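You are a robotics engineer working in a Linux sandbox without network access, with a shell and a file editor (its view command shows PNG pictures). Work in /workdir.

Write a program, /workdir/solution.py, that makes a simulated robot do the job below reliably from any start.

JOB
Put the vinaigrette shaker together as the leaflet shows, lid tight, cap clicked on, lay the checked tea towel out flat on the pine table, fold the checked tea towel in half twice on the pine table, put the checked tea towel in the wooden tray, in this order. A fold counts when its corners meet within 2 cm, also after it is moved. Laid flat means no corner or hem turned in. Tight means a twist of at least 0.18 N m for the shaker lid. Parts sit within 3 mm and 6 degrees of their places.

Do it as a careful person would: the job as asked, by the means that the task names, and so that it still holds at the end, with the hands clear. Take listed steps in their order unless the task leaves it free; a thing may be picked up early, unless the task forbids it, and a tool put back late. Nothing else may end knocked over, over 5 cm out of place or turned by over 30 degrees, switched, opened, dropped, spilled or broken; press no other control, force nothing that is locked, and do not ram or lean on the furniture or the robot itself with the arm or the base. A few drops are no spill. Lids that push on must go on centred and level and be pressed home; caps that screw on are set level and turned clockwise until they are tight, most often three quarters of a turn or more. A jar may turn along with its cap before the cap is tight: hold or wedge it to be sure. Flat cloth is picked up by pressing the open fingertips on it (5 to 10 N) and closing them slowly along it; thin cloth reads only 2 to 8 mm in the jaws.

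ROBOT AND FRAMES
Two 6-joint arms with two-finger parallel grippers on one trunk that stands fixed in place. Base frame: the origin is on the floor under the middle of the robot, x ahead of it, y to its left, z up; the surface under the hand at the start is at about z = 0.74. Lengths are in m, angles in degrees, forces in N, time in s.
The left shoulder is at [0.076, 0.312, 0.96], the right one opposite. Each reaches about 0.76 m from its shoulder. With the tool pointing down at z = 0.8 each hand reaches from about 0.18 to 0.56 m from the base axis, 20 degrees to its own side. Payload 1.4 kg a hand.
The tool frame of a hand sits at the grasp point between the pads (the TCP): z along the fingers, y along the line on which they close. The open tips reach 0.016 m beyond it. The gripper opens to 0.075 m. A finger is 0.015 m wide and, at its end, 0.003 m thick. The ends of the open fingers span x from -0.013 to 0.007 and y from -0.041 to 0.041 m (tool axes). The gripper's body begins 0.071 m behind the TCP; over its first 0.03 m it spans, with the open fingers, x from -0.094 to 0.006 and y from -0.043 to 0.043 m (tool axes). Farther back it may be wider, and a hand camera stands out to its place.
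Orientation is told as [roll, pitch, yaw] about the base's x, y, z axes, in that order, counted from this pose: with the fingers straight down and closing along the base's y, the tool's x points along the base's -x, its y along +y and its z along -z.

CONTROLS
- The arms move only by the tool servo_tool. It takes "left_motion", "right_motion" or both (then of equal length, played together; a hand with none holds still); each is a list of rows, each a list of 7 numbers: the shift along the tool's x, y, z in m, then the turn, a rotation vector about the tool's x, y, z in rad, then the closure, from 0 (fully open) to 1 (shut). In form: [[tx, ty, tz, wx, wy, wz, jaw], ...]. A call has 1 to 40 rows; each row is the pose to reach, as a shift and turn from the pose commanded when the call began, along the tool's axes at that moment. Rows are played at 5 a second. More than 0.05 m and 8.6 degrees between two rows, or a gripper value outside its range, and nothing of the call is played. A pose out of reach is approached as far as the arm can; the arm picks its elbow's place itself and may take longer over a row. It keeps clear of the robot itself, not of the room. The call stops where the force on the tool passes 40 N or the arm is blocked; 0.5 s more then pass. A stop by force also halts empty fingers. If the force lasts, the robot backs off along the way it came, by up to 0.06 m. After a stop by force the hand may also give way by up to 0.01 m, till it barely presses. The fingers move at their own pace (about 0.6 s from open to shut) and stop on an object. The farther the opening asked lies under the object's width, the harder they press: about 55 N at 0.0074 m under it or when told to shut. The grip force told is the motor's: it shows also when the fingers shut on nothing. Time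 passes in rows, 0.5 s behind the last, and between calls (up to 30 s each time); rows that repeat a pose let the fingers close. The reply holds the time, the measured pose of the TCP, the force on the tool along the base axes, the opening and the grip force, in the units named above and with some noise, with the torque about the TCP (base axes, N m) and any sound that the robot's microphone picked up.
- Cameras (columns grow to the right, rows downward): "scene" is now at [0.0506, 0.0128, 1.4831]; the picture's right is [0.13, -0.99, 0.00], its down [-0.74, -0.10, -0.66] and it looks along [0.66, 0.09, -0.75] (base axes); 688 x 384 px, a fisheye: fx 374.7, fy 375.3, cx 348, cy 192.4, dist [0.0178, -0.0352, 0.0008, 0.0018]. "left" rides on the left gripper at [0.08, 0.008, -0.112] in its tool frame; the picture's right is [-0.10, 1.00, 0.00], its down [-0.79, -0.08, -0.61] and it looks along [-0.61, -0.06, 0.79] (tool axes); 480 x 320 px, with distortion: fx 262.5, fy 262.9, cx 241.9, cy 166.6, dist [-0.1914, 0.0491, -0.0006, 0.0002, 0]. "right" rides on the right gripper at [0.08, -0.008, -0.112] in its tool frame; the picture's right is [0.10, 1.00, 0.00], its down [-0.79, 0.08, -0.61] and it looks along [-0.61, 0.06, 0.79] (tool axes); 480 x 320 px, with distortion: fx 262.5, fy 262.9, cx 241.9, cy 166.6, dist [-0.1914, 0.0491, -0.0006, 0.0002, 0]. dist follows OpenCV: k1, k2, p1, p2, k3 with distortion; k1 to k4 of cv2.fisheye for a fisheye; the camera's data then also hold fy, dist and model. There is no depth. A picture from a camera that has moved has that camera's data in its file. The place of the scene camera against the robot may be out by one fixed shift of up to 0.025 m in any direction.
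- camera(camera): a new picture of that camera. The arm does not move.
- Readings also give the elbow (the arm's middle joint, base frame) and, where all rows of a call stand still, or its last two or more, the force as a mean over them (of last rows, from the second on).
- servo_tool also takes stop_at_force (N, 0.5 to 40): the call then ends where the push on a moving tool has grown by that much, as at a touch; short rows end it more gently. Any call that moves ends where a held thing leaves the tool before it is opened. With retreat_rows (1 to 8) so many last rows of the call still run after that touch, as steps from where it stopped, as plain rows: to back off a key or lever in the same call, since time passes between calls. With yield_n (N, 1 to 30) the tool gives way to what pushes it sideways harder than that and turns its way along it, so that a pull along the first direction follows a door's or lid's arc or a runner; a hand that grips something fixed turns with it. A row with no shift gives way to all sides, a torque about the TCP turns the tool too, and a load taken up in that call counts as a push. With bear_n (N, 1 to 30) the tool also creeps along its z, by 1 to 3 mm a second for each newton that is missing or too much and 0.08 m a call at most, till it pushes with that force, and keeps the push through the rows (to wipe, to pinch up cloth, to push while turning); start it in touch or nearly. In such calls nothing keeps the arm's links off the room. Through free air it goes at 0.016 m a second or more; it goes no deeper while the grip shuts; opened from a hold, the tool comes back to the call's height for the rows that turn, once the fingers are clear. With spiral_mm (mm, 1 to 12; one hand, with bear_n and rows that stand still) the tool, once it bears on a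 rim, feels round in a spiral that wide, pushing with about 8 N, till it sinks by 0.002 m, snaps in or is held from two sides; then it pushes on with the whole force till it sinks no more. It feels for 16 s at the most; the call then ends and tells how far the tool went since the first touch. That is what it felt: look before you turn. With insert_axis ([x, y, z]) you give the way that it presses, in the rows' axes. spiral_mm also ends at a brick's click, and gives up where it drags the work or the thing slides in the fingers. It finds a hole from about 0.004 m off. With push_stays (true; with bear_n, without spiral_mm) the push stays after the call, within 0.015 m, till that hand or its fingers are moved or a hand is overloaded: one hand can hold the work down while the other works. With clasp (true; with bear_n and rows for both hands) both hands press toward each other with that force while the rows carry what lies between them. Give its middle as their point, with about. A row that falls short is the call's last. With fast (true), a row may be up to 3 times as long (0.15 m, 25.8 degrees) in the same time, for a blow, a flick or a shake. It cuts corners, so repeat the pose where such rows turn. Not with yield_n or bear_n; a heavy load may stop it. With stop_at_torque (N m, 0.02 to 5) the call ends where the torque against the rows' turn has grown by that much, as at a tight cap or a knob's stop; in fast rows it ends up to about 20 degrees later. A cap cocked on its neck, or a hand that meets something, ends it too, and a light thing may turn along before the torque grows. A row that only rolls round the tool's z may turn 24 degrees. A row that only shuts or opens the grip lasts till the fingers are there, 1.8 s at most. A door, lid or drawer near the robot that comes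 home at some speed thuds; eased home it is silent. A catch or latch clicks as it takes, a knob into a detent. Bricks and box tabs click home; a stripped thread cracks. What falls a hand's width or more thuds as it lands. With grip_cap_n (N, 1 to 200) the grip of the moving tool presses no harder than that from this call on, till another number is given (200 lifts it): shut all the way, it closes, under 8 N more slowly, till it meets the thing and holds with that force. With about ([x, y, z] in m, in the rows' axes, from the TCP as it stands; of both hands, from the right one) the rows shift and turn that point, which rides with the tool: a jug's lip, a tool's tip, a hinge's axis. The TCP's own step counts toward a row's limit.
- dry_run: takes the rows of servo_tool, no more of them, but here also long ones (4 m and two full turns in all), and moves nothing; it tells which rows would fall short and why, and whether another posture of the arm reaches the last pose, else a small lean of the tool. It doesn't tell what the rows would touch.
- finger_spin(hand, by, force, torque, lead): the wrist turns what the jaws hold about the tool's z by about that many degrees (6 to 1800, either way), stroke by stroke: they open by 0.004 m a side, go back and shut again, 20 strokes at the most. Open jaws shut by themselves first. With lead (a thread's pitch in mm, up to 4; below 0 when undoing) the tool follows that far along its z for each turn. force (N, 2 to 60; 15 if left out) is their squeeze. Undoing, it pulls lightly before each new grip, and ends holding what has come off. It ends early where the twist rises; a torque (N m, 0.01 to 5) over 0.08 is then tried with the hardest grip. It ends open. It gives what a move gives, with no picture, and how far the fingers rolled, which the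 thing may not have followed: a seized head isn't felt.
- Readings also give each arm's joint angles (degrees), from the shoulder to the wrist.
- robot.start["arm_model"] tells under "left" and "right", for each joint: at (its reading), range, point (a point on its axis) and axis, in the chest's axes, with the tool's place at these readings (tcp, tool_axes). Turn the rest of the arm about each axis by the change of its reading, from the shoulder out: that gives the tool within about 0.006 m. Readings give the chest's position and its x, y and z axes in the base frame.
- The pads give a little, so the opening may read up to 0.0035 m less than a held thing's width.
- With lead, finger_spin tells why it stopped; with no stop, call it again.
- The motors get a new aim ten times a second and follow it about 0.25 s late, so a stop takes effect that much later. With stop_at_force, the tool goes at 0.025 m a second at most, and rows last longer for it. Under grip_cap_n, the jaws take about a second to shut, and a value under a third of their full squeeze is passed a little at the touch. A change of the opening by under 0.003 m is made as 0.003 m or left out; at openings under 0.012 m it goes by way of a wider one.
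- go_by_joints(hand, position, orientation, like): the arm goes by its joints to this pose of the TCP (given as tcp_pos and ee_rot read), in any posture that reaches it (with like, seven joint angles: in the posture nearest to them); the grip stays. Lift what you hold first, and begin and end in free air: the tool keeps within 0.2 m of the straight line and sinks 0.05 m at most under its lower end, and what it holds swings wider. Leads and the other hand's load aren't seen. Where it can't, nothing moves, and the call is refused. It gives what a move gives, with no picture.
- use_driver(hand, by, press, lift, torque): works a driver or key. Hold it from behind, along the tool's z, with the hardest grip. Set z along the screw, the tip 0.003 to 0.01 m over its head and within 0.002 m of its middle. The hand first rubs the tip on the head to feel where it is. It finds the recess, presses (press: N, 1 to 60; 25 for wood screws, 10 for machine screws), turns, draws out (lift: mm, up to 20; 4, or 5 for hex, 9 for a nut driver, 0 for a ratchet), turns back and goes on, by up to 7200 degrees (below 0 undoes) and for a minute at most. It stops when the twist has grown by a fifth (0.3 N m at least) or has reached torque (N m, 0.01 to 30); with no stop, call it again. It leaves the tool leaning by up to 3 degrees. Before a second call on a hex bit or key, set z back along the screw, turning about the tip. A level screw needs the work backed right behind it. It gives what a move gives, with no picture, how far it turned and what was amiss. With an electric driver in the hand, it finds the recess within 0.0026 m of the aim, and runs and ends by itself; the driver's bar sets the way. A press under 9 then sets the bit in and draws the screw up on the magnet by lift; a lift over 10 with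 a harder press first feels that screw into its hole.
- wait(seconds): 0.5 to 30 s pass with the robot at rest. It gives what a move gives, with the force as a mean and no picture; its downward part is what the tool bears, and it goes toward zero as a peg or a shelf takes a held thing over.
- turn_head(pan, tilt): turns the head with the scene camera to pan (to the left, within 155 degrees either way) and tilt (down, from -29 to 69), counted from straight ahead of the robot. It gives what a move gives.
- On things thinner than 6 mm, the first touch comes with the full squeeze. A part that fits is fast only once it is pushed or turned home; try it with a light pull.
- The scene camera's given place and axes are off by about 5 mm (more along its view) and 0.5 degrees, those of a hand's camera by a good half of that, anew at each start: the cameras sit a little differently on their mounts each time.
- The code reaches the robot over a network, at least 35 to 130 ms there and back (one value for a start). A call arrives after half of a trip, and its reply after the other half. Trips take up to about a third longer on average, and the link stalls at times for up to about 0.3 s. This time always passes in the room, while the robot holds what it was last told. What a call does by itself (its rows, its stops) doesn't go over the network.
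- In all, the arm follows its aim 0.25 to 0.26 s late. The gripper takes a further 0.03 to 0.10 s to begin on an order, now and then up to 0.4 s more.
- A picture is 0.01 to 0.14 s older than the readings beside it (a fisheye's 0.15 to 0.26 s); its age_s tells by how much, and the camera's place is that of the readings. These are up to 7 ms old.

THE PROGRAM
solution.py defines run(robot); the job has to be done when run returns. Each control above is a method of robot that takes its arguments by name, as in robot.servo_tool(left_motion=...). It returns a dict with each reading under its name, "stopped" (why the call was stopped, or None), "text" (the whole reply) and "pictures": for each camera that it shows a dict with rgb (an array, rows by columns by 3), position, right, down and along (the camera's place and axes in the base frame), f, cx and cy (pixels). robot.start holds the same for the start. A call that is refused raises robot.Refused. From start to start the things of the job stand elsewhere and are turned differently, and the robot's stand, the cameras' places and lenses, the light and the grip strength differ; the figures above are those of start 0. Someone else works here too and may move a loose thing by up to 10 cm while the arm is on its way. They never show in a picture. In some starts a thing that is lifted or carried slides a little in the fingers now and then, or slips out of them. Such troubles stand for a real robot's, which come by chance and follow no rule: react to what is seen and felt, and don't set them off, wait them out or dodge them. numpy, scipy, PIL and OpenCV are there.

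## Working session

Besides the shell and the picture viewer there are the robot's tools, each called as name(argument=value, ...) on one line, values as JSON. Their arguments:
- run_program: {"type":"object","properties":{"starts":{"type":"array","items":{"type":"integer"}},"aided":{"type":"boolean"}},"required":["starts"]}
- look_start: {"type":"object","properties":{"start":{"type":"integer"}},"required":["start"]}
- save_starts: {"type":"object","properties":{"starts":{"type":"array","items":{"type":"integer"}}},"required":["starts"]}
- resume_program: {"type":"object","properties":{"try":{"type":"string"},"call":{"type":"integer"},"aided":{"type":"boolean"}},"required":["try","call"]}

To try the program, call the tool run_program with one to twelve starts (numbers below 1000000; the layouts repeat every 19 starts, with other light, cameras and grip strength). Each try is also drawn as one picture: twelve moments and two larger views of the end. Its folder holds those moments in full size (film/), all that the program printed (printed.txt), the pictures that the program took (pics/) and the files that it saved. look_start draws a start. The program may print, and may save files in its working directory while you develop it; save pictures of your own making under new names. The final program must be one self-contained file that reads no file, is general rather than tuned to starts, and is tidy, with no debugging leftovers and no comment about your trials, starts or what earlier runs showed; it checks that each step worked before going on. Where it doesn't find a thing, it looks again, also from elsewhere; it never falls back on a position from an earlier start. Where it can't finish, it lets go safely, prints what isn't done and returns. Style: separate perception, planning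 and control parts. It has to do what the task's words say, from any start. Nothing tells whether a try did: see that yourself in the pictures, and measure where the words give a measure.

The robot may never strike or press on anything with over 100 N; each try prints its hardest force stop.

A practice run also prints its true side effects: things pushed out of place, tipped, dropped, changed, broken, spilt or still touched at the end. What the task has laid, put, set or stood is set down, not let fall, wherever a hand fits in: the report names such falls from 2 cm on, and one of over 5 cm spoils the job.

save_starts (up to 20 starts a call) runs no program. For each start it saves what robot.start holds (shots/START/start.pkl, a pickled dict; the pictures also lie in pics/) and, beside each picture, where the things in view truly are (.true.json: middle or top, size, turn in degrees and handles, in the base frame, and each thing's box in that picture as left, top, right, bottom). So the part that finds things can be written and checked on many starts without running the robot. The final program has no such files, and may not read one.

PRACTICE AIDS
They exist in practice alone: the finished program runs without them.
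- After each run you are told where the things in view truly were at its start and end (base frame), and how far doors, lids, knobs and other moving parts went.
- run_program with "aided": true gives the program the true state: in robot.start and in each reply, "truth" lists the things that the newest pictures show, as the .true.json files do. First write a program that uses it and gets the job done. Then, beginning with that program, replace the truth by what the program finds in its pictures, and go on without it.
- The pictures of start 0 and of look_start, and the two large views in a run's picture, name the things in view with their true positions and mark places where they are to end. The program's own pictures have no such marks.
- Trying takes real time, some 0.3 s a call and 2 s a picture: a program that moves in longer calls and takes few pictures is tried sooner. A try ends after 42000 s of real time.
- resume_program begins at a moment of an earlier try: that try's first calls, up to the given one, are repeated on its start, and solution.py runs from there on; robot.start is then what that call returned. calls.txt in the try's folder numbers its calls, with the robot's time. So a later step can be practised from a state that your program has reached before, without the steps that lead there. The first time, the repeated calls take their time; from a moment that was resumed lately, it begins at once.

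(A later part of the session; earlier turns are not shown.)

```bash
cd /workdir/dev && cat src/30_planning.py src/40_control.py src/50_job.py
```

```text
# ======================================================================================
# Planning
# ======================================================================================

WIDEST = 0.075
OVERHEAD = 0.935
PLATFORM_FRONT, PLATFORM_TOP = 0.137, 0.89


def box_points(x, y, z):
    """Points all over the faces of a box, given its three ranges."""
    points = np.stack(np.meshgrid(*(np.linspace(*span, int((span[1] - span[0]) / 0.012) + 2) for span in (x, y, z))), -1)
    inner = np.zeros(points.shape[:3], bool)
    inner[1:-1, 1:-1, 1:-1] = True
    return points[~inner]


BODY_POINTS = np.vstack([box_points((-0.095, 0.012), (-0.08, 0.08), (-0.16, -0.066)),
                         box_points((0.02, 0.095), (-0.022, 0.022), (-0.14, -0.097))])


def gripper_points(gap):
    """Points on the gripper, in the tool frame. Each finger is a wedge that widens backward."""
    fingers = []
    for z in np.arange(0.016, -0.066, -0.008):
        back = np.interp(z, (-0.065, -0.022, 0, 0.016), (-0.09, -0.04, -0.02, -0.009))
        for x in np.linspace(back, 0.006, int(-back / 0.009) + 2):
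            fingers += [(x, side * (gap / 2 + out), z) for side in (-1, 1) for out in (0, 0.003 + 0.28 * (0.016 - z))]
    return np.vstack([fingers, BODY_POINTS])


class Room:
    """What a gripper has to keep clear of."""

    def __init__(self, layout, parts, heap=True):
        heights = layout.heights * (layout.heights > BOARD_HEIGHT)
        if heap:
            depth = WORKTOP.cell * ndimage.distance_transform_edt(layout.heap)
            heights = np.maximum(heights, np.minimum(2 * depth, 0.075))
        self.layout = layout
        points = np.vstack([WORKTOP.points(TABLE + heights)[heights > 0]] + [part.surface() for part in parts])
        self.tree, self.plan = cKDTree(points), cKDTree(points[:, :2])

    def distance(self, points):
        """How far the nearest of the points is from anything but the table, up to 3 cm."""
        platform = np.maximum(points[:, 0] - PLATFORM_FRONT, points[:, 2] - PLATFORM_TOP)
        return min(self.tree.query(points, distance_upper_bound=0.03)[0].min(), platform.min(), 0.03)

    def clearance(self, pose, gap):
        """The same for a gripper. Its fingertips may come near the table, the rest of it not."""
        local = gripper_points(gap)
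        points = pose.to_base(local)
        over = points[:, 2] - TABLE - BOARD_HEIGHT * (self.layout.board.distance(points) < 0)
        return min(self.distance(points), (over + 0.008 * (local[:, 2] > -0.01)).min())

    def elbow_room(self, places):
        """The level distance of places from the nearest thing."""
        return self.plan.query(np.asarray(places)[..., :2])[0]


def leant_into_reach(arm, pose, margin=5):
    """The pose, leant about its TCP no more than it takes for the arm to reach it; or None."""
    side = np.cross(heading(arm.outward(pose.p)), UP)
    for lean in sorted(range(-39, 80, 3), key=abs):
        leant = Pose(pose.p, rotation(side * lean) @ pose.R)
        if arm.margin(leant) > margin:
            return leant
    return None


def reaching(arm, point, yaw=None, lean=0.0):
    """A pose at a point, as near to this yaw and outward lean as the arm can do."""
    out = arm.outward(point)
    yaw = out if yaw is None else out + np.clip(wrap(yaw - out), -100, 100)
    pose = leant_into_reach(arm, Pose(vec(point), tool_axes(yaw, lean, out)))
    if pose is None:
        raise Trouble(f"the {arm.name} arm does not reach {np.round(point, 2)}")
    return pose


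def overhead(arm, pose, height=OVERHEAD):
    """The pose, raised to a height at which the hand passes over everything."""
    raised = Pose(at_height(pose.p, max(pose.p[2], height)), pose.R)
    return leant_into_reach(arm, raised) or reaching(arm, raised.p)


def parking(arm):
    return Pose(vec(0.2, 0.5 * arm.side, 1.0), tool_axes(40 * arm.side, 10))


def board_viewpoints(arm, board):
    """Poses, high over the parts, from which a hand's camera sees the board in varied ways."""
    x, y = board.centre
    if arm.side > 0:
        places = [(0.24, y + 0.02, 0.94, 0), (x - 0.02, y + 0.09, 0.94, -80), (0.44, y - 0.02, 0.95, -110),
                  (x - 0.02, y - 0.09, 0.94, 75), (0.26, y - 0.17, 0.97, 40), (0.40, y - 0.2, 0.96, 70)]
    else:
        places = [(0.23, y - 0.17, 0.96, 25), (0.26, y - 0.24, 0.94, 65), (0.36, y - 0.20, 0.95, 95),
                  (0.42, y - 0.27, 0.93, 125), (0.34, y - 0.36, 0.98, 90)]
    return [reaching(arm, vec(point), yaw) for *point, yaw in places]


def tray_viewpoints(arm, tray):
    x, y = tray.centre
    places = [(x + 0.02, y - 0.02, 0.95, 40), (x + 0.09, y, 0.96, -10), (x, y - 0.03, 0.95, -95)]
    return [reaching(arm, vec(point), yaw) for *point, yaw in places]


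def search_viewpoints(arm, board, wide):
    """Poses from which the camera covers where the parts may be; `wide` gives other ones."""
    y = board.centre[1]
    if wide:
        places = [(0.3, y + 0.16, 1.0, 30), (0.48, y + 0.1, 0.97, -60), (0.5, y - 0.1, 0.97, 0),
                  (0.42, y - 0.27, 0.97, -30), (0.27, y - 0.25, 0.97, -100), (0.27, y - 0.05, 0.97, 60)]
    else:
        places = [(0.3, y + 0.05, 0.97, -60), (0.47, y, 0.96, -20), (0.45, y - 0.17, 0.96, -40), (0.3, y - 0.17, 0.97, 30)]
    return [reaching(arm, vec(point), yaw) for *point, yaw in places]


def close_viewpoints(arm, part, room):
    """Two poses from which the camera sees a part from close by and from different sides."""
    point = vec(np.clip(part.middle[0], 0.26, 0.5), part.middle[1], max(part.surface()[:, 2].max() + 0.07, 0.86))
    poses = []
    for turn in (-45, 45):
        choices = [reaching(arm, point + UP * rise, arm.outward(point) + turn) for rise in (0, 0.04, 0.08)]
        poses.append(next((pose for pose in choices if room.clearance(pose, WIDEST) > 0.025), choices[-1]))
    return poses


@dataclass
class Grasp:
    """How a kind of part is taken: the TCP's height over its foot, and the squeeze."""
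    height: float
    force: float


GRASPS = {BOTTLE: Grasp(0.105, 35), STRAINER: Grasp(0.0245, 20), LID: Grasp(0.02, 45), CAP: Grasp(0.02, 40),
          SHAKER: Grasp(LID_SEAT + 0.02, 45)}


def gap_for(kind):
    return min(2 * kind.radius + 0.022, WIDEST)


def awkwardness(arm, pose, room, gap, rise=0.04):
    """The cost of a pose that is come at from above; infinite where it can't be used."""
    poses = (pose, pose.raised(rise))
    margin = min(arm.margin(each) for each in poses)
    clearance = min(room.clearance(each, gap) for each in poses) if margin > 3 else 0
    if clearance < 0.005:
        return math.inf
    roll = arm.joints_for(pose)[5]
    return 3 * max(1 - margin / 15, 0) + 4 * max(1 - clearance / 0.02, 0) + abs(roll) / 120


def best(options):
    """The choice of the cheapest (cost, choice), or None if none can be used."""
    cost, choice = min(options, key=lambda option: option[0], default=(math.inf, None))
    return choice if cost < math.inf else None


def spun(pose, angle):
    return Pose(pose.p, pose.R @ rotation(UP * angle))


def plan_grasp(arm, part, room):
    """The tool's pose for taking a part that stands or leans, or None."""
    options, gap = [], gap_for(part.kind)
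    for lean, spin in itertools.product((0, -10, 10, -20, 20, 30), range(0, 360, 15)):
        tips = Pose(UP * (GRASPS[part.kind].height - 0.01), tool_axes(0, lean))
        pose = spun(part.pose, spin).then(tips.backed(0.01))
        options.append((awkwardness(arm, pose, room, gap) + abs(lean) / 8 + 8 * abs(pose.R[2, 1]), pose))
    return best(options)


def plan_placing(arm, grip, goal, room, roll=None):
    """The tool's pose that puts a part, held at `grip` in the tool frame, in the place of `goal`.

    The part is round, so the tool may be anywhere about its axis: by choice at this wrist roll.
    """
    options = []
    for spin in range(0, 360, 5):
        pose = spun(goal.pose, spin).then(grip.inverse())
        cost = awkwardness(arm, pose, room, gap_for(goal.kind))
        if roll is not None and cost < math.inf:
            cost += abs(arm.joints_for(pose)[5] - roll) / 8
        options.append((cost, pose))
    return best(options)


def free_places(arm, room, radius, clear):
    """Level places, in easy reach, for a foot of this radius, with their costs: `clear` off all else is best."""
    layout = room.layout
    points = Grid((0.27, 0.52), (-0.15, 0.55), 0.01).points(TABLE).reshape(-1, 3)
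    edge, space = layout.board.distance(points), room.elbow_room(points)
    points[edge < 0, 2] += BOARD_HEIGHT
    reach = norm((points - arm.chain.base)[:, :2])
    usable = (abs(edge) > radius + 0.012) & (space > radius + 0.025) & (reach < 0.42) & (reach > 0.26)
    usable &= layout.at(points, grown(layout.bare, -22)) > 0
    costs = 40 * np.maximum(clear - space, 0) + 8 * abs(reach - 0.34)
    return points[usable], costs[usable]


def plan_site(arm, room, bottle):
    """Where to stand the bottle for the work: on the pine by choice, where its rim shows best."""
    points, costs = free_places(arm, room, BOTTLE.radius, 0.11)
    left_of_board = points[:, 1] > room.layout.board.centre[1]
    costs = costs + 0.7 * (points[:, 2] > TABLE) + 0.7 * left_of_board + 2 * norm((points - bottle.middle)[:, :2])
    return best(zip(costs, points))


def plan_stand(arm, room):
    """Where the shaker is to end: beyond the board from where the towel will lie."""
    points, costs = free_places(arm, room, BOTTLE.radius, 0.11)
    return best(zip(costs + 20 * abs(room.layout.board.centre[1] + 0.13 - points[:, 1]), points))


def standing(kind, foot):
    return Part(kind, Pose(vec(foot), np.eye(3)))


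def lying_grasps(bottle, pitches, height):
    """Tool poses across a lying bottle; at a positive pitch the fingers point toward its foot."""
    for pitch, side in itertools.product(pitches, (0, 180)):
        way = bearing(-bottle.axis)
        yield pitch, Pose(bottle.at(height), tool_axes(way + side, pitch, way))


def plan_raising(arm, bottle, site, room):
    """A grasp on the lying bottle with which it can be stood on the site, or None."""
    options = []
    for pitch, pose in lying_grasps(bottle, range(30, 61, 10), 0.07):
        cost = awkwardness(arm, pose, room, WIDEST)
        if cost < math.inf and plan_placing(arm, pose.inverse().then(bottle.pose), standing(BOTTLE, site), room):
            options.append((cost + abs(pitch - 50) / 20, pose))
    return best(options)


def plan_relaying(arm, bottle, site, room):
    """A grasp on the lying bottle, and the tool's pose that lays it where it can be raised."""
    grasps = sorted(((awkwardness(arm, pose, room, WIDEST) + abs(pitch) / 25, pose)
                     for pitch, pose in lying_grasps(bottle, range(-40, 41, 10), 0.06)), key=lambda option: option[0])
    points, costs = free_places(arm, room, 0.045, 0.1)
    for (cost, grasp), point in itertools.product(grasps[:3], points[np.argsort(costs)][:60:6]):
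        for turn in (90, -90, 120, -120, 150, -150, 180) if cost < math.inf else ():
            turned = rotation(UP * (arm.outward(point) + turn - bearing(bottle.axis)))
            shift = point + UP * BOTTLE.radius - bottle.middle
            pose, laid = (each.turned(turned, bottle.middle).shifted(shift) for each in (grasp, bottle.pose))
            laid = Part(BOTTLE, laid)
            level = len({room.layout.board.distance(laid.at(height)) < 0.005 for height in (0, 0.06, 0.12)}) == 1
            if (level and room.distance(laid.surface()) > 0.015 and awkwardness(arm, pose, room, WIDEST) < 4
                    and plan_raising(arm, laid, site, room)):
                return grasp, pose
    return None


STROKE, THREAD_PITCH = 105, 0.004
MEETING = vec(0.36, 0.22, 0.99)


def screwing_grasp(arm, point):
    """The pose at a point from which the wrist has its whole stroke to turn clockwise."""
    return reaching(arm, point, arm.outward(point) + STROKE)


def screwing(arm, centre, angle):
    """The poses that turn what the tool holds clockwise about an upright, as far as the arm can."""
    poses = []
    for turned in np.linspace(0, angle, math.ceil(abs(angle) / 5) + 1)[1:]:
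        pose = arm.target.turned(rotation(-UP * turned), centre).raised(-THREAD_PITCH * max(turned, 0) / 360)
        if arm.margin(pose) < 3:
            break
        poses.append(pose)
    return poses


def bottle_hold(arm, shaker):
    """The level pose in which this arm holds the bottle that hangs from its lid."""
    point = shaker.at(0.025)
    return Pose(point, tool_axes(arm.outward(point), 90))


# ======================================================================================
# Control
# ======================================================================================

class Arm:
    """One arm: its calibration, its last reading, and the aim that its servo holds."""

    def __init__(self, name, start):
        self.name = name
        self.side = 1 if name == "left" else -1
        self.chain = Chain(self.side)
        self.errors = np.zeros(9)
        self.read(start)
        self.rated_mount = self.chain.forward(self.q).inverse().then(camera_pose(start["pictures"][name]))
        self.mount = self.rated_mount
        self.aim, self.goal = self.q.copy(), self.q.copy()
        self.course = np.zeros(6)
        self.trim = np.zeros((2, 6))
        self.unsure = np.ones(6, bool)
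        self.gap = self.opening
        self.load = np.zeros(3)

    def read(self, reply):
        axes = Rotation.from_euler("xyz", reply[self.name + "_ee_rot"], degrees=True).as_matrix()
        self.q = self.chain.inverse(Pose(vec(reply[self.name + "_tcp_pos"]), axes @ FINGERS_DOWN))
        self.force = vec(reply.get(self.name + "_mean force", reply[self.name + "_force"]))
        self.torque = vec(reply[self.name + "_torque"])
        self.opening = reply[self.name + "_opening"]

    @property
    def pose(self):
        return self.chain.true_pose(self.q, self.errors)

    @property
    def target(self):
        """The pose that the arm was last sent to."""
        return self.chain.true_pose(self.goal, self.errors)

    def joints_for(self, pose):
        return self.chain.reading_for(pose, self.errors)

    def margin(self, pose):
        return self.chain.margin(self.joints_for(pose))

    def outward(self, point):
        """The bearing of a point from this arm's base."""
        return bearing(point - self.chain.base)

    def lead(self, q, course):
        """What the aim has to be ahead by for joints that move the way of `course`."""
        trim = np.where(course > 0, self.trim[0], self.trim[1])
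        return course * self.chain.play(q) + abs(course) * trim

    def learn(self, run_in):
        """After a move through free air, takes in how far the joints really trailed."""
        moved = (run_in * self.course > 0.5) & (abs(self.course) > 0.99)
        miss = np.where(moved, self.aim - self.q - self.lead(self.q, self.course), 0)
        astray = self.unsure | (abs(miss) > 1)
        self.aim = self.aim - np.where(astray, miss, 0)
        for row, way in enumerate((self.course > 0, self.course < 0)):
            self.trim[row] = np.clip(self.trim[row] + np.where(way & ~astray, 0.7 * miss, 0), -1, 1)
        self.unsure &= ~moved

    def lose_aim(self):
        """The robot has set a new aim by itself: it is guessed from the force on the tool."""
        self.aim = self.q + self.chain.deflection(self.q, -self.force * (norm(self.force) > 4))
        self.goal = self.q.copy()
        self.course, self.load = np.zeros(6), np.zeros(3)
        self.unsure[:] = True


@dataclass
class Step:
    """One row for one arm: joint angles, the opening, and the force that the tool pushes with."""
    q: np.ndarray
    gap: float
    push: np.ndarray


class Rig:
    """Moves the arms to true poses and takes pictures with true camera poses."""

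    ROW_SHIFT, ROW_TURN = 0.048, 8.3

    def __init__(self, robot):
        self.robot = robot
        self.left, self.right = self.arms = Arm("left", robot.start), Arm("right", robot.start)
        self.scene_error = np.zeros(6)
        self.sounds = []

    def other(self, arm):
        return self.left if arm is self.right else self.right

    def call(self, name, **arguments):
        reply = getattr(self.robot, name)(**arguments)
        for arm in self.arms:
            arm.read(reply)
        self.sounds += [line for line in reply["text"].splitlines() if line.startswith("heard")]
        return reply

    def look(self, arm=None):
        """A picture by this arm's camera, or by the scene camera."""
        name = arm.name if arm else "scene"
        picture = self.robot.camera(camera=name)["pictures"][name]
        if arm is None:
            return View(picture, corrected(camera_pose(picture), self.scene_error))
        arm.q = arm.chain.inverse(camera_pose(picture).then(arm.rated_mount.inverse()))
        return View(picture, arm.pose.then(arm.mount), arm.q, arm.pose)

    def play(self, tracks, hold=2, free=True, **options):
        """Plays tracks of equal length, {arm: [Step]}. Tells whether a stop asked for in `options` came."""
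        rows = {arm: self._rows(arm, steps + steps[-1:] * hold) for arm, steps in tracks.items()}
        rows = self._refined(rows)
        count = len(next(iter(rows.values()))) - 1
        for first in range(0, count, 40):
            batch = {arm: track[first:first + 41] for arm, track in rows.items()}
            motions = {arm.name + "_motion": self._relative(arm, track) for arm, track in batch.items()}
            for arm, track in batch.items():
                arm.aim, arm.course, step = track[-1]
                arm.goal, arm.gap, arm.load = step.q, step.gap, step.push
            if self._servo(list(batch), motions, options):
                return True
            for arm, track in batch.items():
                if "bear_n" in options:
                    arm.lose_aim()
                elif free and hold and first + 40 >= count and not arm.load.any() and norm(arm.force) < 4:
                    arm.learn(arm.goal - track[max(len(track) - hold - 5, 0)][2].q)
        return False

    def _servo(self, arms, motions, options):
        reply = self.call("servo_tool", **motions, **options)
        stopped = reply["stopped"] or ("out of reach" if "out of reach" in reply["text"] else None)
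        if not stopped:
            return False
        for arm in arms:
            arm.lose_aim()
        if "left the tool" in stopped:
            raise Dropped(stopped)
        if not {"stop_at_force", "stop_at_torque"} & set(options) or "reach" in stopped:
            raise Trouble(f"the arm was stopped: {stopped}")
        return True

    @staticmethod
    def _rows(arm, steps):
        """The aims that make the soft, sticky joints pass through the steps."""
        rows, course, last = [(arm.aim, arm.course, Step(arm.goal, arm.gap, arm.load))], arm.course, arm.goal
        for step in steps:
            course = np.clip(course + (step.q - last) / 0.06, -1, 1)
            last = step.q
            aim = step.q + arm.lead(step.q, course) + arm.chain.deflection(step.q, step.push)
            rows.append((np.clip(aim, Chain.LOW + 0.5, Chain.HIGH - 0.5), course, step))
        return rows

    def _refined(self, rows):
        """Splits rows that are longer than the servo takes."""
        parts = 1
        for arm, track in rows.items():
            poses = [arm.chain.forward(row[0]) for row in track]
            sizes = [max(norm(b.p - a.p) / self.ROW_SHIFT, norm(rotvec_of(a.R.T @ b.R)) / self.ROW_TURN)
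                     for a, b in zip(poses, poses[1:])]
            parts = np.maximum(parts, np.ceil(sizes)).astype(int)
        return {arm: track[:1] + [(a[0] + (b[0] - a[0]) * k / n, b[1], b[2])
                                  for a, b, n in zip(track, track[1:], parts) for k in range(1, n + 1)]
                for arm, track in rows.items()}

    def _relative(self, arm, track):
        origin = arm.chain.forward(track[0][0]).inverse()
        rows = []
        for aim, _, step in track[1:]:
            pose = origin.then(arm.chain.forward(aim))
            closure = min(max(1 - step.gap / WIDEST, 0), 1)
            rows.append(vec(pose.p, np.radians(rotvec_of(pose.R)), closure).tolist())
        return rows

    def follow(self, routes, pace=0.03, gap=None, push=None, least=1, **options):
        """Takes the arms together along {arm: [Pose]}, by their joints from pose to pose."""
        knots = {}
        for arm, poses in routes.items():
            joints = [arm.joints_for(pose) for pose in poses]
            if min(arm.chain.margin(q) for q in joints) < 0:
                raise Trouble(f"a pose is out of the {arm.name} arm's reach")
            knots[arm] = np.array([arm.goal] + joints)
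        lengths = np.max([[self._length(arm, a, b, pace) for a, b in zip(q, q[1:])]
                          for arm, q in knots.items()], axis=0)
        marks = np.r_[0, np.cumsum(lengths + 1e-6)]
        count = max(least, math.ceil(marks[-1]) + (marks[-1] > 2))
        shares = np.arange(1, count + 1) / count
        places = marks[-1] * (shares - 0.06 * np.sin(2 * np.pi * shares))
        tracks = {}
        for arm, q in knots.items():
            joints = np.array([np.interp(places, marks, column) for column in q.T]).T
            end_gap = arm.gap if gap is None else gap
            end_push = np.zeros(3) if push is None else push
            tracks[arm] = [Step(row, arm.gap + (end_gap - arm.gap) * share, arm.load + (end_push - arm.load) * share)
                           for row, share in zip(joints, shares)]
        return self.play(tracks, **options)

    @staticmethod
    def _length(arm, a, b, pace):
        """The number of rows that the way between two postures takes."""
        poses = [arm.chain.forward(a + (b - a) * share) for share in (0, 0.5, 1)]
        return sum(max(norm(v.p - u.p) / pace, norm(rotvec_of(u.R.T @ v.R)) / 5.8) for u, v in zip(poses, poses[1:]))

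    def straight(self, goals, **options):
        """Takes the tools together in straight lines to {arm: Pose}."""
        count = max(math.ceil(max(norm(pose.p - arm.target.p) / 0.02, norm(rotvec_of(arm.target.R.T @ pose.R)) / 8))
                    for arm, pose in goals.items()) or 1
        return self.follow({arm: [arm.target.toward(pose, k / count) for k in range(1, count + 1)]
                            for arm, pose in goals.items()}, **options)

    def settle(self, goals, within=0.001, tries=6, way=-UP):
        """Works off what friction has left between the tools and {arm: Pose}, across `way`.

        Tiny moves stick and slip, so the joints back off and ease in again, from the side that
        suits a further move along `way`.
        """
        for attempt in range(tries + 1):
            tracks = {}
            for arm, pose in goals.items():
                wanted, error = arm.joints_for(pose), pose.p - arm.pose.p
                if norm(error - 0.7 * way * (error @ way)) > within * (1 + attempt / 8) or abs(wanted - arm.q).max() > 1:
                    run_in = wanted - arm.joints_for(pose.shifted(-0.008 * way))
                    run_in = np.where(run_in < -0.1, -1, 1) * np.clip(abs(run_in), 0.8, 2)
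                    tracks[arm] = [Step(wanted - run_in * share, arm.gap, np.zeros(3))
                                   for share in (1.0, 1.1, 1.1, 1.1, 1.03, 0.55, 0.22, 0.07, 0)]
            trace("settle", [round(1000 * norm((pose.p - arm.pose.p)[:2]), 1) for arm, pose in goals.items()], level=2)  #DBG
            if not tracks or attempt == tries:
                break
            self.play(tracks)

    def grip(self, arms, gap, rows=1, hold=2, **options):
        """Sets the opening while the arms keep their aims."""
        motions = {}
        for arm in arms:
            gaps = np.linspace(arm.gap, gap, rows + 1)[1:].tolist() + [gap] * hold
            motions[arm.name + "_motion"] = [[0.0] * 6 + [min(max(1 - g / WIDEST, 0), 1)] for g in gaps]
            arm.gap = gap
        self._servo(arms, motions, options)

    def relax(self, *arms):
        """Stops pushing, where the tools are."""
        self.follow({arm: [arm.pose] for arm in arms}, least=3, free=False)

    def travel(self, arm, pose, height=OVERHEAD, **options):
        """Goes up, over everything at this height, and down to a pose; short ways stay as low as their ends."""
        if norm((pose.p - arm.target.p)[:2]) < 0.02:
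            height = max(pose.p[2], arm.target.p[2])
        if arm.target.p[2] < height - 0.02:
            top = overhead(arm, arm.target, height)
            self.straight({arm: top}, hold=0)
        self.follow({arm: [overhead(arm, pose, height), pose]}, **options)


# ======================================================================================
# The job
# ======================================================================================

def park(rig, *arms):
    rig.follow({arm: [parking(arm)] for arm in arms or rig.arms}, pace=0.04, gap=WIDEST)


def calibrate(rig):
    """Calibrates arms and cameras. Returns the table's layout and the views of the board."""
    park(rig)
    rig.call("turn_head", pan=0, tilt=58)
    overview = rig.look()
    board, tray = find_board(overview), find_tray(overview)
    if board is None or tray is None:
        raise Trouble("the board or the tray is not to be seen")
    fit = Calibration(rig.arms, board, tray)
    fit.add(None, overview, fit.BOARD, fit.TRAY)
    tours = {rig.right: [(pose, fit.TRAY) for pose in tray_viewpoints(rig.right, tray)], rig.left: []}
    for arm, tour in tours.items():
        for pose, slab in tour + [(pose, fit.BOARD) for pose in board_viewpoints(arm, board)]:
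            rig.follow({arm: [pose]}, hold=3)
            fit.add(arm, rig.look(arm), slab)
        park(rig, arm)
    fit.solve((40, 25, 12, 6), [fit.BOARD])
    fit.solve((16, 10, 6, 3, 3), [fit.BOARD, fit.TRAY])
    trace("calibrated", fit.x.round(1), [fit.support(arm) for arm in (None, *rig.arms)])  #DBG
    keep("fit", rig.arms, board, tray)  #DBG
    rig.scene_error = fit.scene_error(fit.x)
    for arm in rig.arms:
        arm.errors, arm.mount = fit.errors(arm, fit.x), fit.mount(arm, fit.x)
    for shot in fit.shots:
        shot.view.pose = fit.camera(shot.arm, shot.view, fit.x)
    layout = Layout(overview, fit.slab(fit.BOARD, fit.x), fit.slab(fit.TRAY, fit.x))
    return layout, [shot.view for shot in fit.shots if fit.BOARD in shot.cues]
```

```bash
cd /workdir/dev && cat src/20_view.py src/23_layout.py; ./tr.sh 028_start21 20
```

```text
# ======================================================================================
# Perception
# ======================================================================================

def camera_pose(picture):
    """The camera's pose as the robot reports it."""
    u, _, v = np.linalg.svd(np.array([picture["right"], picture["down"], picture["along"]], float).T)
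    return Pose(vec(picture["position"]), u @ v)


def corrected(pose, error):
    """A camera's pose after a shift (mm) and a turn about its own axes (degrees)."""
    return Pose(pose.p + error[:3] / 1000, pose.R @ rotation(error[3:]))


class View:
    """A picture with its camera. One from a hand also knows that hand's joints and pose."""

    def __init__(self, picture, pose, q=None, hand=None):
        self.rgb = np.asarray(picture["rgb"])
        self.pose, self.rated_pose, self.q, self.hand = pose, camera_pose(picture), q, hand
        self.focal = vec(picture["f"], picture["fy"])
        self.centre = vec(picture["cx"], picture["cy"])
        self.dist = vec(picture["dist"])
        self.fisheye = picture["model"] == "fisheye"
        trace_view(self)  #DBG

    def smooth(self, sigma=0.7):
        return cv2.GaussianBlur(self.rgb.astype(np.float32), (0, 0), sigma)

    def project(self, points, pose=None):
        """The pixels of points; those far outside the field of view land off the picture."""
        x, y, z = np.moveaxis((pose or self.pose).to_local(np.asarray(points, float)), -1, 0)
        k, off_axis = self.dist, np.hypot(x, y)
        if self.fisheye:
            angle = np.arctan2(off_axis, z)
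            a2 = angle * angle
            scale = angle * (1 + a2 * (k[0] + a2 * (k[1] + a2 * (k[2] + a2 * k[3])))) / np.maximum(off_axis, 1e-9)
            return np.stack([x * scale, y * scale], -1) * self.focal + self.centre
        depth = np.maximum(z, off_axis / 2 + 1e-6)
        x, y = x / depth, y / depth
        r2 = x * x + y * y
        scale = 1 + r2 * (k[0] + r2 * (k[1] + r2 * k[4]))
        return np.stack([x * scale + 2 * k[2] * x * y + k[3] * (r2 + 2 * x * x),
                         y * scale + 2 * k[3] * x * y + k[2] * (r2 + 2 * y * y)], -1) * self.focal + self.centre

    def rays(self, pixels):
        pixels = np.ascontiguousarray(pixels, float)
        matrix = np.array([[self.focal[0], 0, self.centre[0]], [0, self.focal[1], self.centre[1]], [0, 0, 1]])
        flat = pixels.reshape(-1, 1, 2)
        if self.fisheye:
            plane = cv2.fisheye.undistortPoints(flat, matrix, self.dist)
        else:
            plane = cv2.undistortPointsIter(flat, matrix, self.dist, None, None, (3, 30, 1e-8))
        rays = unit(np.c_[plane.reshape(-1, 2), np.ones(len(flat))]) @ self.pose.R.T
        return rays.reshape(pixels.shape[:-1] + (3,))

    def on_level(self, pixels, z):
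        rays = self.rays(pixels)
        return self.pose.p + rays * ((z - self.pose.p[2]) / np.minimum(rays[..., 2], -0.02))[..., None]

    def shows(self, pixels, border=2):
        height, width = self.rgb.shape[:2]
        return ((pixels >= border) & (pixels <= (width - 1 - border, height - 1 - border))).all(-1)

    def from_above(self, image, grid, z=TABLE):
        """An image of this view, resampled onto a level grid; zero where it shows nothing."""
        pixels = self.project(grid.points(z)).astype(np.float32)
        return cv2.remap(image, pixels[..., 0], pixels[..., 1], cv2.INTER_LINEAR)


@dataclass
class Grid:
    """A map of a part of the table: rows run along x, columns along y."""
    x: tuple
    y: tuple
    cell: float

    @property
    def shape(self):
        return tuple(round((high - low) / self.cell) for low, high in (self.x, self.y))

    def points(self, z):
        xs, ys = (low + np.arange(count) * self.cell for (low, _), count in zip((self.x, self.y), self.shape))
        return np.stack(np.broadcast_arrays(xs[:, None], ys[None, :], z), -1)

    def place(self, cells):
        return np.asarray(cells) * self.cell + (self.x[0], self.y[0])

    def cells(self, places):
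        return (np.asarray(places)[..., :2] - (self.x[0], self.y[0])) / self.cell


WORKTOP = Grid((0.16, 0.80), (-0.76, 0.66), 0.004)


def sample(image, pixels):
    return ndimage.map_coordinates(image, [pixels[..., 1], pixels[..., 0]], order=1, mode="nearest")


def disc(radius):
    return cv2.getStructuringElement(cv2.MORPH_ELLIPSE, (2 * radius + 1, 2 * radius + 1))


def grown(mask, radius):
    """A mask grown by so many pixels, or shrunk if the radius is negative."""
    operation = cv2.dilate if radius > 0 else cv2.erode
    return operation(mask.astype(np.uint8), disc(abs(radius))) > 0


class Colours:
    """Colour cues of a view, taken against the pine so that light and colour cast drop out."""

    def __init__(self, view):
        self.image = view.smooth()
        logs = np.log(self.image + 3)
        blue, green = logs[..., 2] - logs[..., 0], logs[..., 1] - logs[..., 0]
        top = self.image.max(2)
        pine = (blue < -0.55) & (green > 0.55 * blue) & (green < -0.05) & (top > 40)
        pine &= top > 0.75 * np.median(top[pine]) if pine.any() else pine
        if pine.sum() < 200:
            self.pine, pine_blue, pine_green = np.percentile(top, 70), -0.95, -0.33
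        else:
            self.pine, pine_blue, pine_green = (np.median(cue[pine]) for cue in (top, blue, green))
        self.brightness = top / self.pine
        self.blue, self.green = blue - pine_blue, green - pine_green
        self.dark = self.brightness < 0.3
        self.pale = np.clip(self.blue / 0.8, 0, 1)
        self.dim = (math.log(self.pine) + pine_green - logs[..., 1]) / 0.5
        self.red = 0.33 * self.blue - self.green
        self.cloth = (self.blue - self.green) / 0.42


def steepest_fall(image, pixels, normals, reach):
    """Where along each normal an image falls most steeply: the offsets and the falls."""
    offsets = np.arange(-reach - 2, reach + 2.01, 0.5)
    profiles = sample(image, pixels[:, None] + normals[:, None] * offsets[:, None])
    falls = profiles[:, :-6] - profiles[:, 6:]
    middles = offsets[3:-3]
    best = np.argmax(falls * (1 - 0.3 * (middles / (reach + 1)) ** 2), axis=1)
    near = np.clip(best[:, None] + np.arange(-1, 7), 0, len(offsets) - 2)
    weights = np.take_along_axis(np.maximum(-np.diff(profiles), 0), near, 1) ** 2 + 1e-12
    return (weights * (offsets[near] + 0.25)).sum(1) / weights.sum(1), falls[np.arange(len(best)), best]


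def robust_fit(misses, priors, x, spread, scale, weight=1.0):
    """One linearised least-squares step in which misses well over `scale` count for little."""
    def linearised(function):
        value = function(x)
        return value, np.array([(function(x + step) - value) / 0.01 for step in np.diag(0.01 * spread)]).T

    (miss, slope), (prior, prior_slope) = linearised(misses), linearised(priors)
    step = np.zeros(len(x))
    for _ in range(12):
        weights = (weight / scale) ** 2 / (1 + ((miss + slope @ step) / scale) ** 2)
        step = -np.linalg.solve(slope.T * weights @ slope + prior_slope.T @ prior_slope,
                                slope.T * weights @ miss + prior_slope.T @ prior)
    return x + step * spread


@dataclass
class Slab:
    """A rectangular thing on the table; yaw is the bearing of its length."""
    centre: np.ndarray
    yaw: float
    size: tuple

    @property
    def axes(self):
        return np.array([heading(self.yaw)[:2], heading(self.yaw + 90)[:2]])

    def corners(self):
        return self.centre + np.array([[-1, -1], [1, -1], [1, 1], [-1, 1]]) * self.size / 2 @ self.axes

    def distance(self, points):
        """The level distance of points from the outline, negative inside."""
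        beyond = abs((np.asarray(points)[..., :2] - self.centre) @ self.axes.T) - np.divide(self.size, 2)
        return norm(np.maximum(beyond, 0)) + np.minimum(beyond.max(-1), 0)

    def outline(self, spacing, inset=0.0):
        """Points along the four sides, less an inset at the corners, with their outward normals."""
        corners, points, normals = self.corners(), [], []
        for a, b in zip(corners, np.roll(corners, -1, 0)):
            along = unit(b - a)
            steps = np.linspace(inset, norm(b - a) - inset, int(norm(b - a) / spacing + 0.01))
            points.append(a + steps[:, None] * along)
            normals.append(np.tile((along[1], -along[0]), (len(steps), 1)))
        return np.vstack(points), np.vstack(normals)


def best_rectangle(inside, around, grid, size, yaws):
    """The rectangle that is best filled by one map and ringed by another, with its score."""
    span = int(norm(vec(size)) / 2 / grid.cell) + 6
    offsets = (np.indices((2 * span + 1,) * 2).transpose(1, 2, 0) - span) * grid.cell
    best = (-np.inf, None)
    for yaw in yaws:
        distance = Slab(np.zeros(2), yaw, size).distance(offsets)
        score = 0
        for image, zone in ((inside, (distance < 0) & (distance > -0.03)), (around, (distance > 0) & (distance < 0.016))):
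            score = score + cv2.filter2D(image.astype(np.float32), -1, (zone / zone.sum()).astype(np.float32),
                                         borderType=cv2.BORDER_CONSTANT)
        cell = np.unravel_index(score.argmax(), score.shape)
        if score[cell] / 2 > best[0]:
            best = (score[cell] / 2, Slab(grid.place(cell), float(yaw), size))
    return best


BOARD_SIZE, BOARD_HEIGHT = (0.24, 0.17), 0.007
TRAY_SIZE, TRAY_HEIGHT, TRAY_FLOOR = (0.305, 0.235), 0.03, 0.005


def find_board(view):
    """The white prep board, roughly, or None."""
    colours = Colours(view)
    lit = view.from_above((~colours.dark).astype(np.float32), WORKTOP, TABLE + 0.005)
    pale = view.from_above(colours.pale, WORKTOP, TABLE + 0.005)
    score, board = best_rectangle(lit * (pale > 0.6), lit * (pale < 0.4), WORKTOP, BOARD_SIZE, range(-90, 90, 3))
    return board if score > 0.7 else None


def find_tray(view):
    """The tray, which is darker and redder than the pine, roughly, or None."""
    colours = Colours(view)
    wood, redder, dark, dim = (view.from_above(image.astype(np.float32), WORKTOP, TABLE + TRAY_HEIGHT / 2) for image in (
        colours.cloth < 0.55, colours.red - 0.13 * np.minimum(colours.blue, 0) > 0.032, colours.dark, colours.dim))
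    tray = wood * (0.7 * np.clip(dim, 0, 1.6) + 0.5 * grown(grown(redder > 0.5, -2), 5))
    hidden = grown(grown(dark > 0.5, -3), 4)
    score, tray = best_rectangle(np.where(hidden, 0.8, tray), np.where(hidden, 0.6, 1 - tray), WORKTOP, TRAY_SIZE,
                                 range(-90, 90, 2))
    trace("tray", score)  #DBG
    return tray if score > 0.65 else None


def fingertip_pixels(view, mount):
    """The pixels of the two open fingers' ends, seen dark against whatever lies behind them."""
    brightness, found = view.smooth().max(2), []
    for u, v in view.project(FINGER_ENDS, mount).astype(int):
        window = cv2.resize(brightness[v - 28:v + 28, u - 28:u + 28], None, fx=4, fy=4)
        finger = window < (np.percentile(window, 3) + np.percentile(window[:56], 30)) / 2
        labels, count = ndimage.label(finger)
        if not count:
            return np.full((2, 2), np.nan)
        rows, columns = np.nonzero(labels == 1 + np.argmax(np.bincount(labels.ravel())[1:]))
        end = rows < rows.min() + 8
        found.append(vec(u - 28.5 + (columns[end].mean() + 0.5) / 4, v - 28.5 + rows.min() / 4))
    return np.array(found)


FINGER_ENDS = np.array([[0.007, -0.039, 0.016], [0.007, 0.039, 0.016]])


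def largest_piece(mask, weight=None):
    labels, count = ndimage.label(mask)
    if not count:
        return mask
    return labels == 1 + np.argmax(ndimage.sum(mask if weight is None else weight, labels, range(1, count + 1)))


def convex_hull(mask):
    hull = np.zeros(mask.shape, np.uint8)
    if mask.any():
        cv2.fillConvexPoly(hull, cv2.convexHull(cv2.findNonZero(mask.astype(np.uint8))), 1)
    return hull > 0


def towel_mask(view, grid, white_ground, z=TABLE + 0.003):
    """The cells that the towel covers. Over `white_ground` only its red tells it from the rest."""
    colours, reach = Colours(view), round(0.016 / grid.cell)
    lit = view.from_above((colours.brightness > 0.2).astype(np.float32), grid, z) > 0.9
    cloth, red = (view.from_above(cue, grid, z) for cue in (colours.cloth, colours.red))
    checks = lit & (cloth > 0.55) & (red > 0.075)
    body = grown(grown(checks, reach), -reach)
    body = largest_piece(grown(grown(body, -1), 1))
    mask = body | lit & (cloth > 0.55) & (red > -0.06) & grown(body, 2 * reach) & ~white_ground
    return ndimage.binary_fill_holes(largest_piece(grown(grown(mask, -1), 1), body))


class Layout:
    """What stays put on the table, as maps on the WORKTOP grid."""

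    def __init__(self, view, board, tray):
        self.board, self.tray = board, tray
        colours, points = Colours(view), WORKTOP.points(TABLE)
        cloth = view.from_above(colours.cloth, WORKTOP)
        lit = view.from_above(colours.brightness, WORKTOP) > 0.35
        pine = grown(grown(lit & (cloth < 0.45), -3), 3)
        rows = pine[(points[:, 0, 0] > 0.2) & (points[:, 0, 0] < 0.6)].mean(0) > 0.15
        self.table = convex_hull(np.tile(rows, (len(points), 1)))
        on_board = board.distance(points) < 0.008
        towel = towel_mask(view, WORKTOP, on_board | (points[..., 0] > 0.6))
        paper = grown(grown(lit & (cloth > 0.7) & self.table & (points[..., 0] > 0.56) & ~grown(towel, 1), -9), 9)
        self.leaflet = convex_hull(largest_piece(paper)) if paper.sum() > 300 else points[..., 0] > 0.62
        self.leaflet = convex_hull(self.leaflet | np.roll(self.leaflet, 2, 0) & (points[..., 0] > 0.6))
        self.heap = towel_mask(view, WORKTOP, np.ones(WORKTOP.shape, bool))
        self.bare = self.table & ~self.leaflet & (tray.distance(points) > 0)
        self.bare[[0, -1]] = self.bare[:, [0, -1]] = False
        self.heights = np.maximum.reduce([
            BOARD_HEIGHT * (board.distance(points) < 0),
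            TRAY_HEIGHT * (abs(tray.distance(points) + 0.003) < 0.008),
            np.minimum(3.2 * WORKTOP.cell * ndimage.distance_transform_edt(self.leaflet) + 0.03, 0.27) * self.leaflet])

    @staticmethod
    def at(points, image):
        """The values of a WORKTOP map under these points."""
        cells = np.moveaxis(WORKTOP.cells(points), -1, 0)
        return ndimage.map_coordinates(image.astype(np.float32), cells, order=0, mode="nearest")

    def towel(self, view, grid):
        points = grid.points(0)
        white = (self.board.distance(points) < 0.004) | (self.at(points, grown(self.leaflet, 1) | ~self.table) > 0)
        return towel_mask(view, grid, white)
[33] calibrated [-0.2 0.4 0.1 0.6 -0.5 0.5 2.4 1. 1.5 0.7 -3.4 2.4 -0.5 0. 0. 0.9 1.3 -0. 1.8 -1.6 1.3 10.2 0.7 12.6 7.3 2.3 -2.2 -0.3 0.1 0. 7.7 -2.3 2.9
-0.2 0.9 0.2 9.2 -14.4 -3.1 -6.9 -15.9 -0.9] [[130, 73], [109, 92, 89, 105, 88, 100], [46, 30, 43, 105, 69, 105, 78, 98]]
[33] find lid 0.8737 0.9111 [0.262 0.346 0.766] 1.758e-05
[33] find strainer 0.958 0.9099 [0.362 0.34 0.754] 7.712e-05
[33] find bottle 0.6881 0.649 [0.56 0.233 0.768] 90.55
[33] find bottle 0.6182 0.6394 [0.56 0.233 0.768] 90.61
[33] find bottle 0.6088 0.6539 [0.559 0.233 0.768] 90.75
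[33] find cap 0.827 0.9567 [0.33 0.214 0.755] 3.035e-05
[33] checkpoint cal
[36] corner right [0.62 -0.064 0.74] None c3 err [6. -53. -1.]
  s: 0.7
[41] pressed [0.975 0.492 2.211] [0.29 0.76 4.1] [0.581 -0.056 0.044]
[43] pinched 0.0031
[44] checkpoint tip
[44] Traceback (most recent call last):
File "solution.py", line 2113, in debug_run
try: body(robot)
~~~~^^^^^^^
File "solution.py", line 2141, in body
job.carry({R:[(vec(p[0]-0.04,p[1],0.9),0),(vec(0.42,y,1.1),0),(vec(0.40,y+0.04,1.34),0)]},hold=6); rig.look(); trace(towel_truth())
~~~~~~~~~^^^^^^^^^^^^^^^^^^^^^^^^^^^^^^^^^^^^^^^^^^^^^^^^^^^^^^^^^^^^^^^^^^^^^^^^^^^^^^^^^^^^^^^^
File "solution.py", line 2044, in carry
pose = reaching(arm, between + UP * 0.016, last[1] + wrap(yaw - last[1]) * share)
File "solution.py", line 1132, in reaching
raise Trouble(f"the {arm.name} arm does not reach {np.round(point, 2)}")
<run_path>.Trouble: the right arm does not reach [0.4 0.03 1.36]
```

```bash
cd /workdir/dev && for s in 19 23 26; do echo == $s; ./tr.sh 028_start$s 34 | grep -v '^File\|^~\|^try\|^job\|^pose\|^raise'; done; ls /workdir/runs/028_start19; cat > /tmp/a.py <<'E'
from env import *
ims=[]
for s in (21,26,23):
    L=load_log(f'028_start{s}')
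    vs=[v for v in L['views'] if v.call>=33]
    print([v.call for v in vs], vs[-1].truth['checked tea towel'])
    ims+= [v.rgb for v in vs[:3]]
show(ims,3,1.0)
E
cp /tmp/a.py a.py; python3 a.py
```

```text
== 19
[36] corner right [0.553 0.002 0.74] (([9.489, 5.231, 0.]), (86.89074211217309), 1.1154430068729133) c3 err [11. 17. -1.]
  s: 1.8
[41] pressed [-0.077 -1.655 1.659] [1.28 0.83 3.15] [-0.106 0.264 0.153]
[43] pinched 0.002
[44] checkpoint tip
[46] open 0.13 top 1.33 [0.389 -0.024 0.99] [0.384 -0.106 0.749] [0.338 -0.034 0.869] [0.382 -0.045 1.319]
[48] open 0.31 top 0.861 [0.379 -0.206 0.741] [0.36 -0.06 0.743] [0.343 -0.09 0.755] [0.387 -0.441 0.846]
[48] checkpoint fan
[48] [0.438 -0.102 0.74] 122 0.3681 c1 err [78. -42. -3.]
[48] [0.354 -0.062 0.74] 126 0.4052 c1 err [-6. -2. -3.]
[48] [0.31 -0.037 0.74] 113 0.435 c1 err [-50. 23. -3.]
[48] [0.257 -0.075 0.74] 115 0.4127 c2 err [-86. 15. -15.]
== 23
[36] corner right [0.554 -0.154 0.74] None c3 err [-2. 2. -1.]
  s: 3.4 0.9
[43] pressed [5.134 1.984 0.091] [1.93 -0.28 3.82] [0.156 -1.398 0.028]
[45] pinched 0.002
[46] checkpoint tip
[46] Traceback (most recent call last):
<run_path>.Trouble: the right arm does not reach [0.4 -0.05 1.36]

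== 26
[36] corner right [0.517 -0.136 0.74] (([0.215, -0.049, 0.]), (109.5254002358224), 1.426398400200159) c3 err [17. -74. -1.]
  s: 1.4
[41] pressed [5.642 -2.014 4.982] [-0.93 -0.15 -0.02] [-1.299 -1.087 0.244]
[43] pinched 0.0021
[44] checkpoint tip
[44] Traceback (most recent call last):
<run_path>.Trouble: the right arm does not reach [0.4 -0.01 1.36]

calls.txt
film
film.png
log.pkl
pics
printed.txt
solution.py
trace.txt
[34, 36, 44] {'name': 'checked tea towel', 'centre': [0.436, -0.064, 0.765], 'corners': [[0.314, -0.036, 0.741], [0.342, -0.116, 0.755], [0.613, -0.064, 0.768], [0.604, -0.039, 0.741]], 'top_z': 0.823, 'own_corners': [[0.465, -0.125, 0.741], [0.314, -0.036, 0.741], [0.349, -0.122, 0.742], [0.604, -0.039, 0.741]], 'lies_open': 0.15}
[34, 36, 44] {'name': 'checked tea towel', 'centre': [0.344, -0.109, 0.767], 'corners': [[0.238, -0.151, 0.76], [0.523, -0.133, 0.772], [0.516, -0.052, 0.741], [0.218, -0.064, 0.741]], 'top_z': 0.831, 'own_corners': [[0.364, -0.171, 0.741], [0.218, -0.064, 0.741], [0.258, -0.164, 0.744], [0.516, -0.052, 0.741]], 'lies_open': 0.17}
[34, 36, 46] {'name': 'checked tea towel', 'centre': [0.369, -0.174, 0.766], 'corners': [[0.256, -0.204, 0.756], [0.547, -0.192, 0.759], [0.553, -0.157, 0.766], [0.241, -0.13, 0.741]], 'top_z': 0.817, 'own_corners': [[0.394, -0.236, 0.741], [0.241, -0.13, 0.741], [0.279, -0.227, 0.749], [0.553, -0.157, 0.766]], 'lies_open': 0.16}
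```

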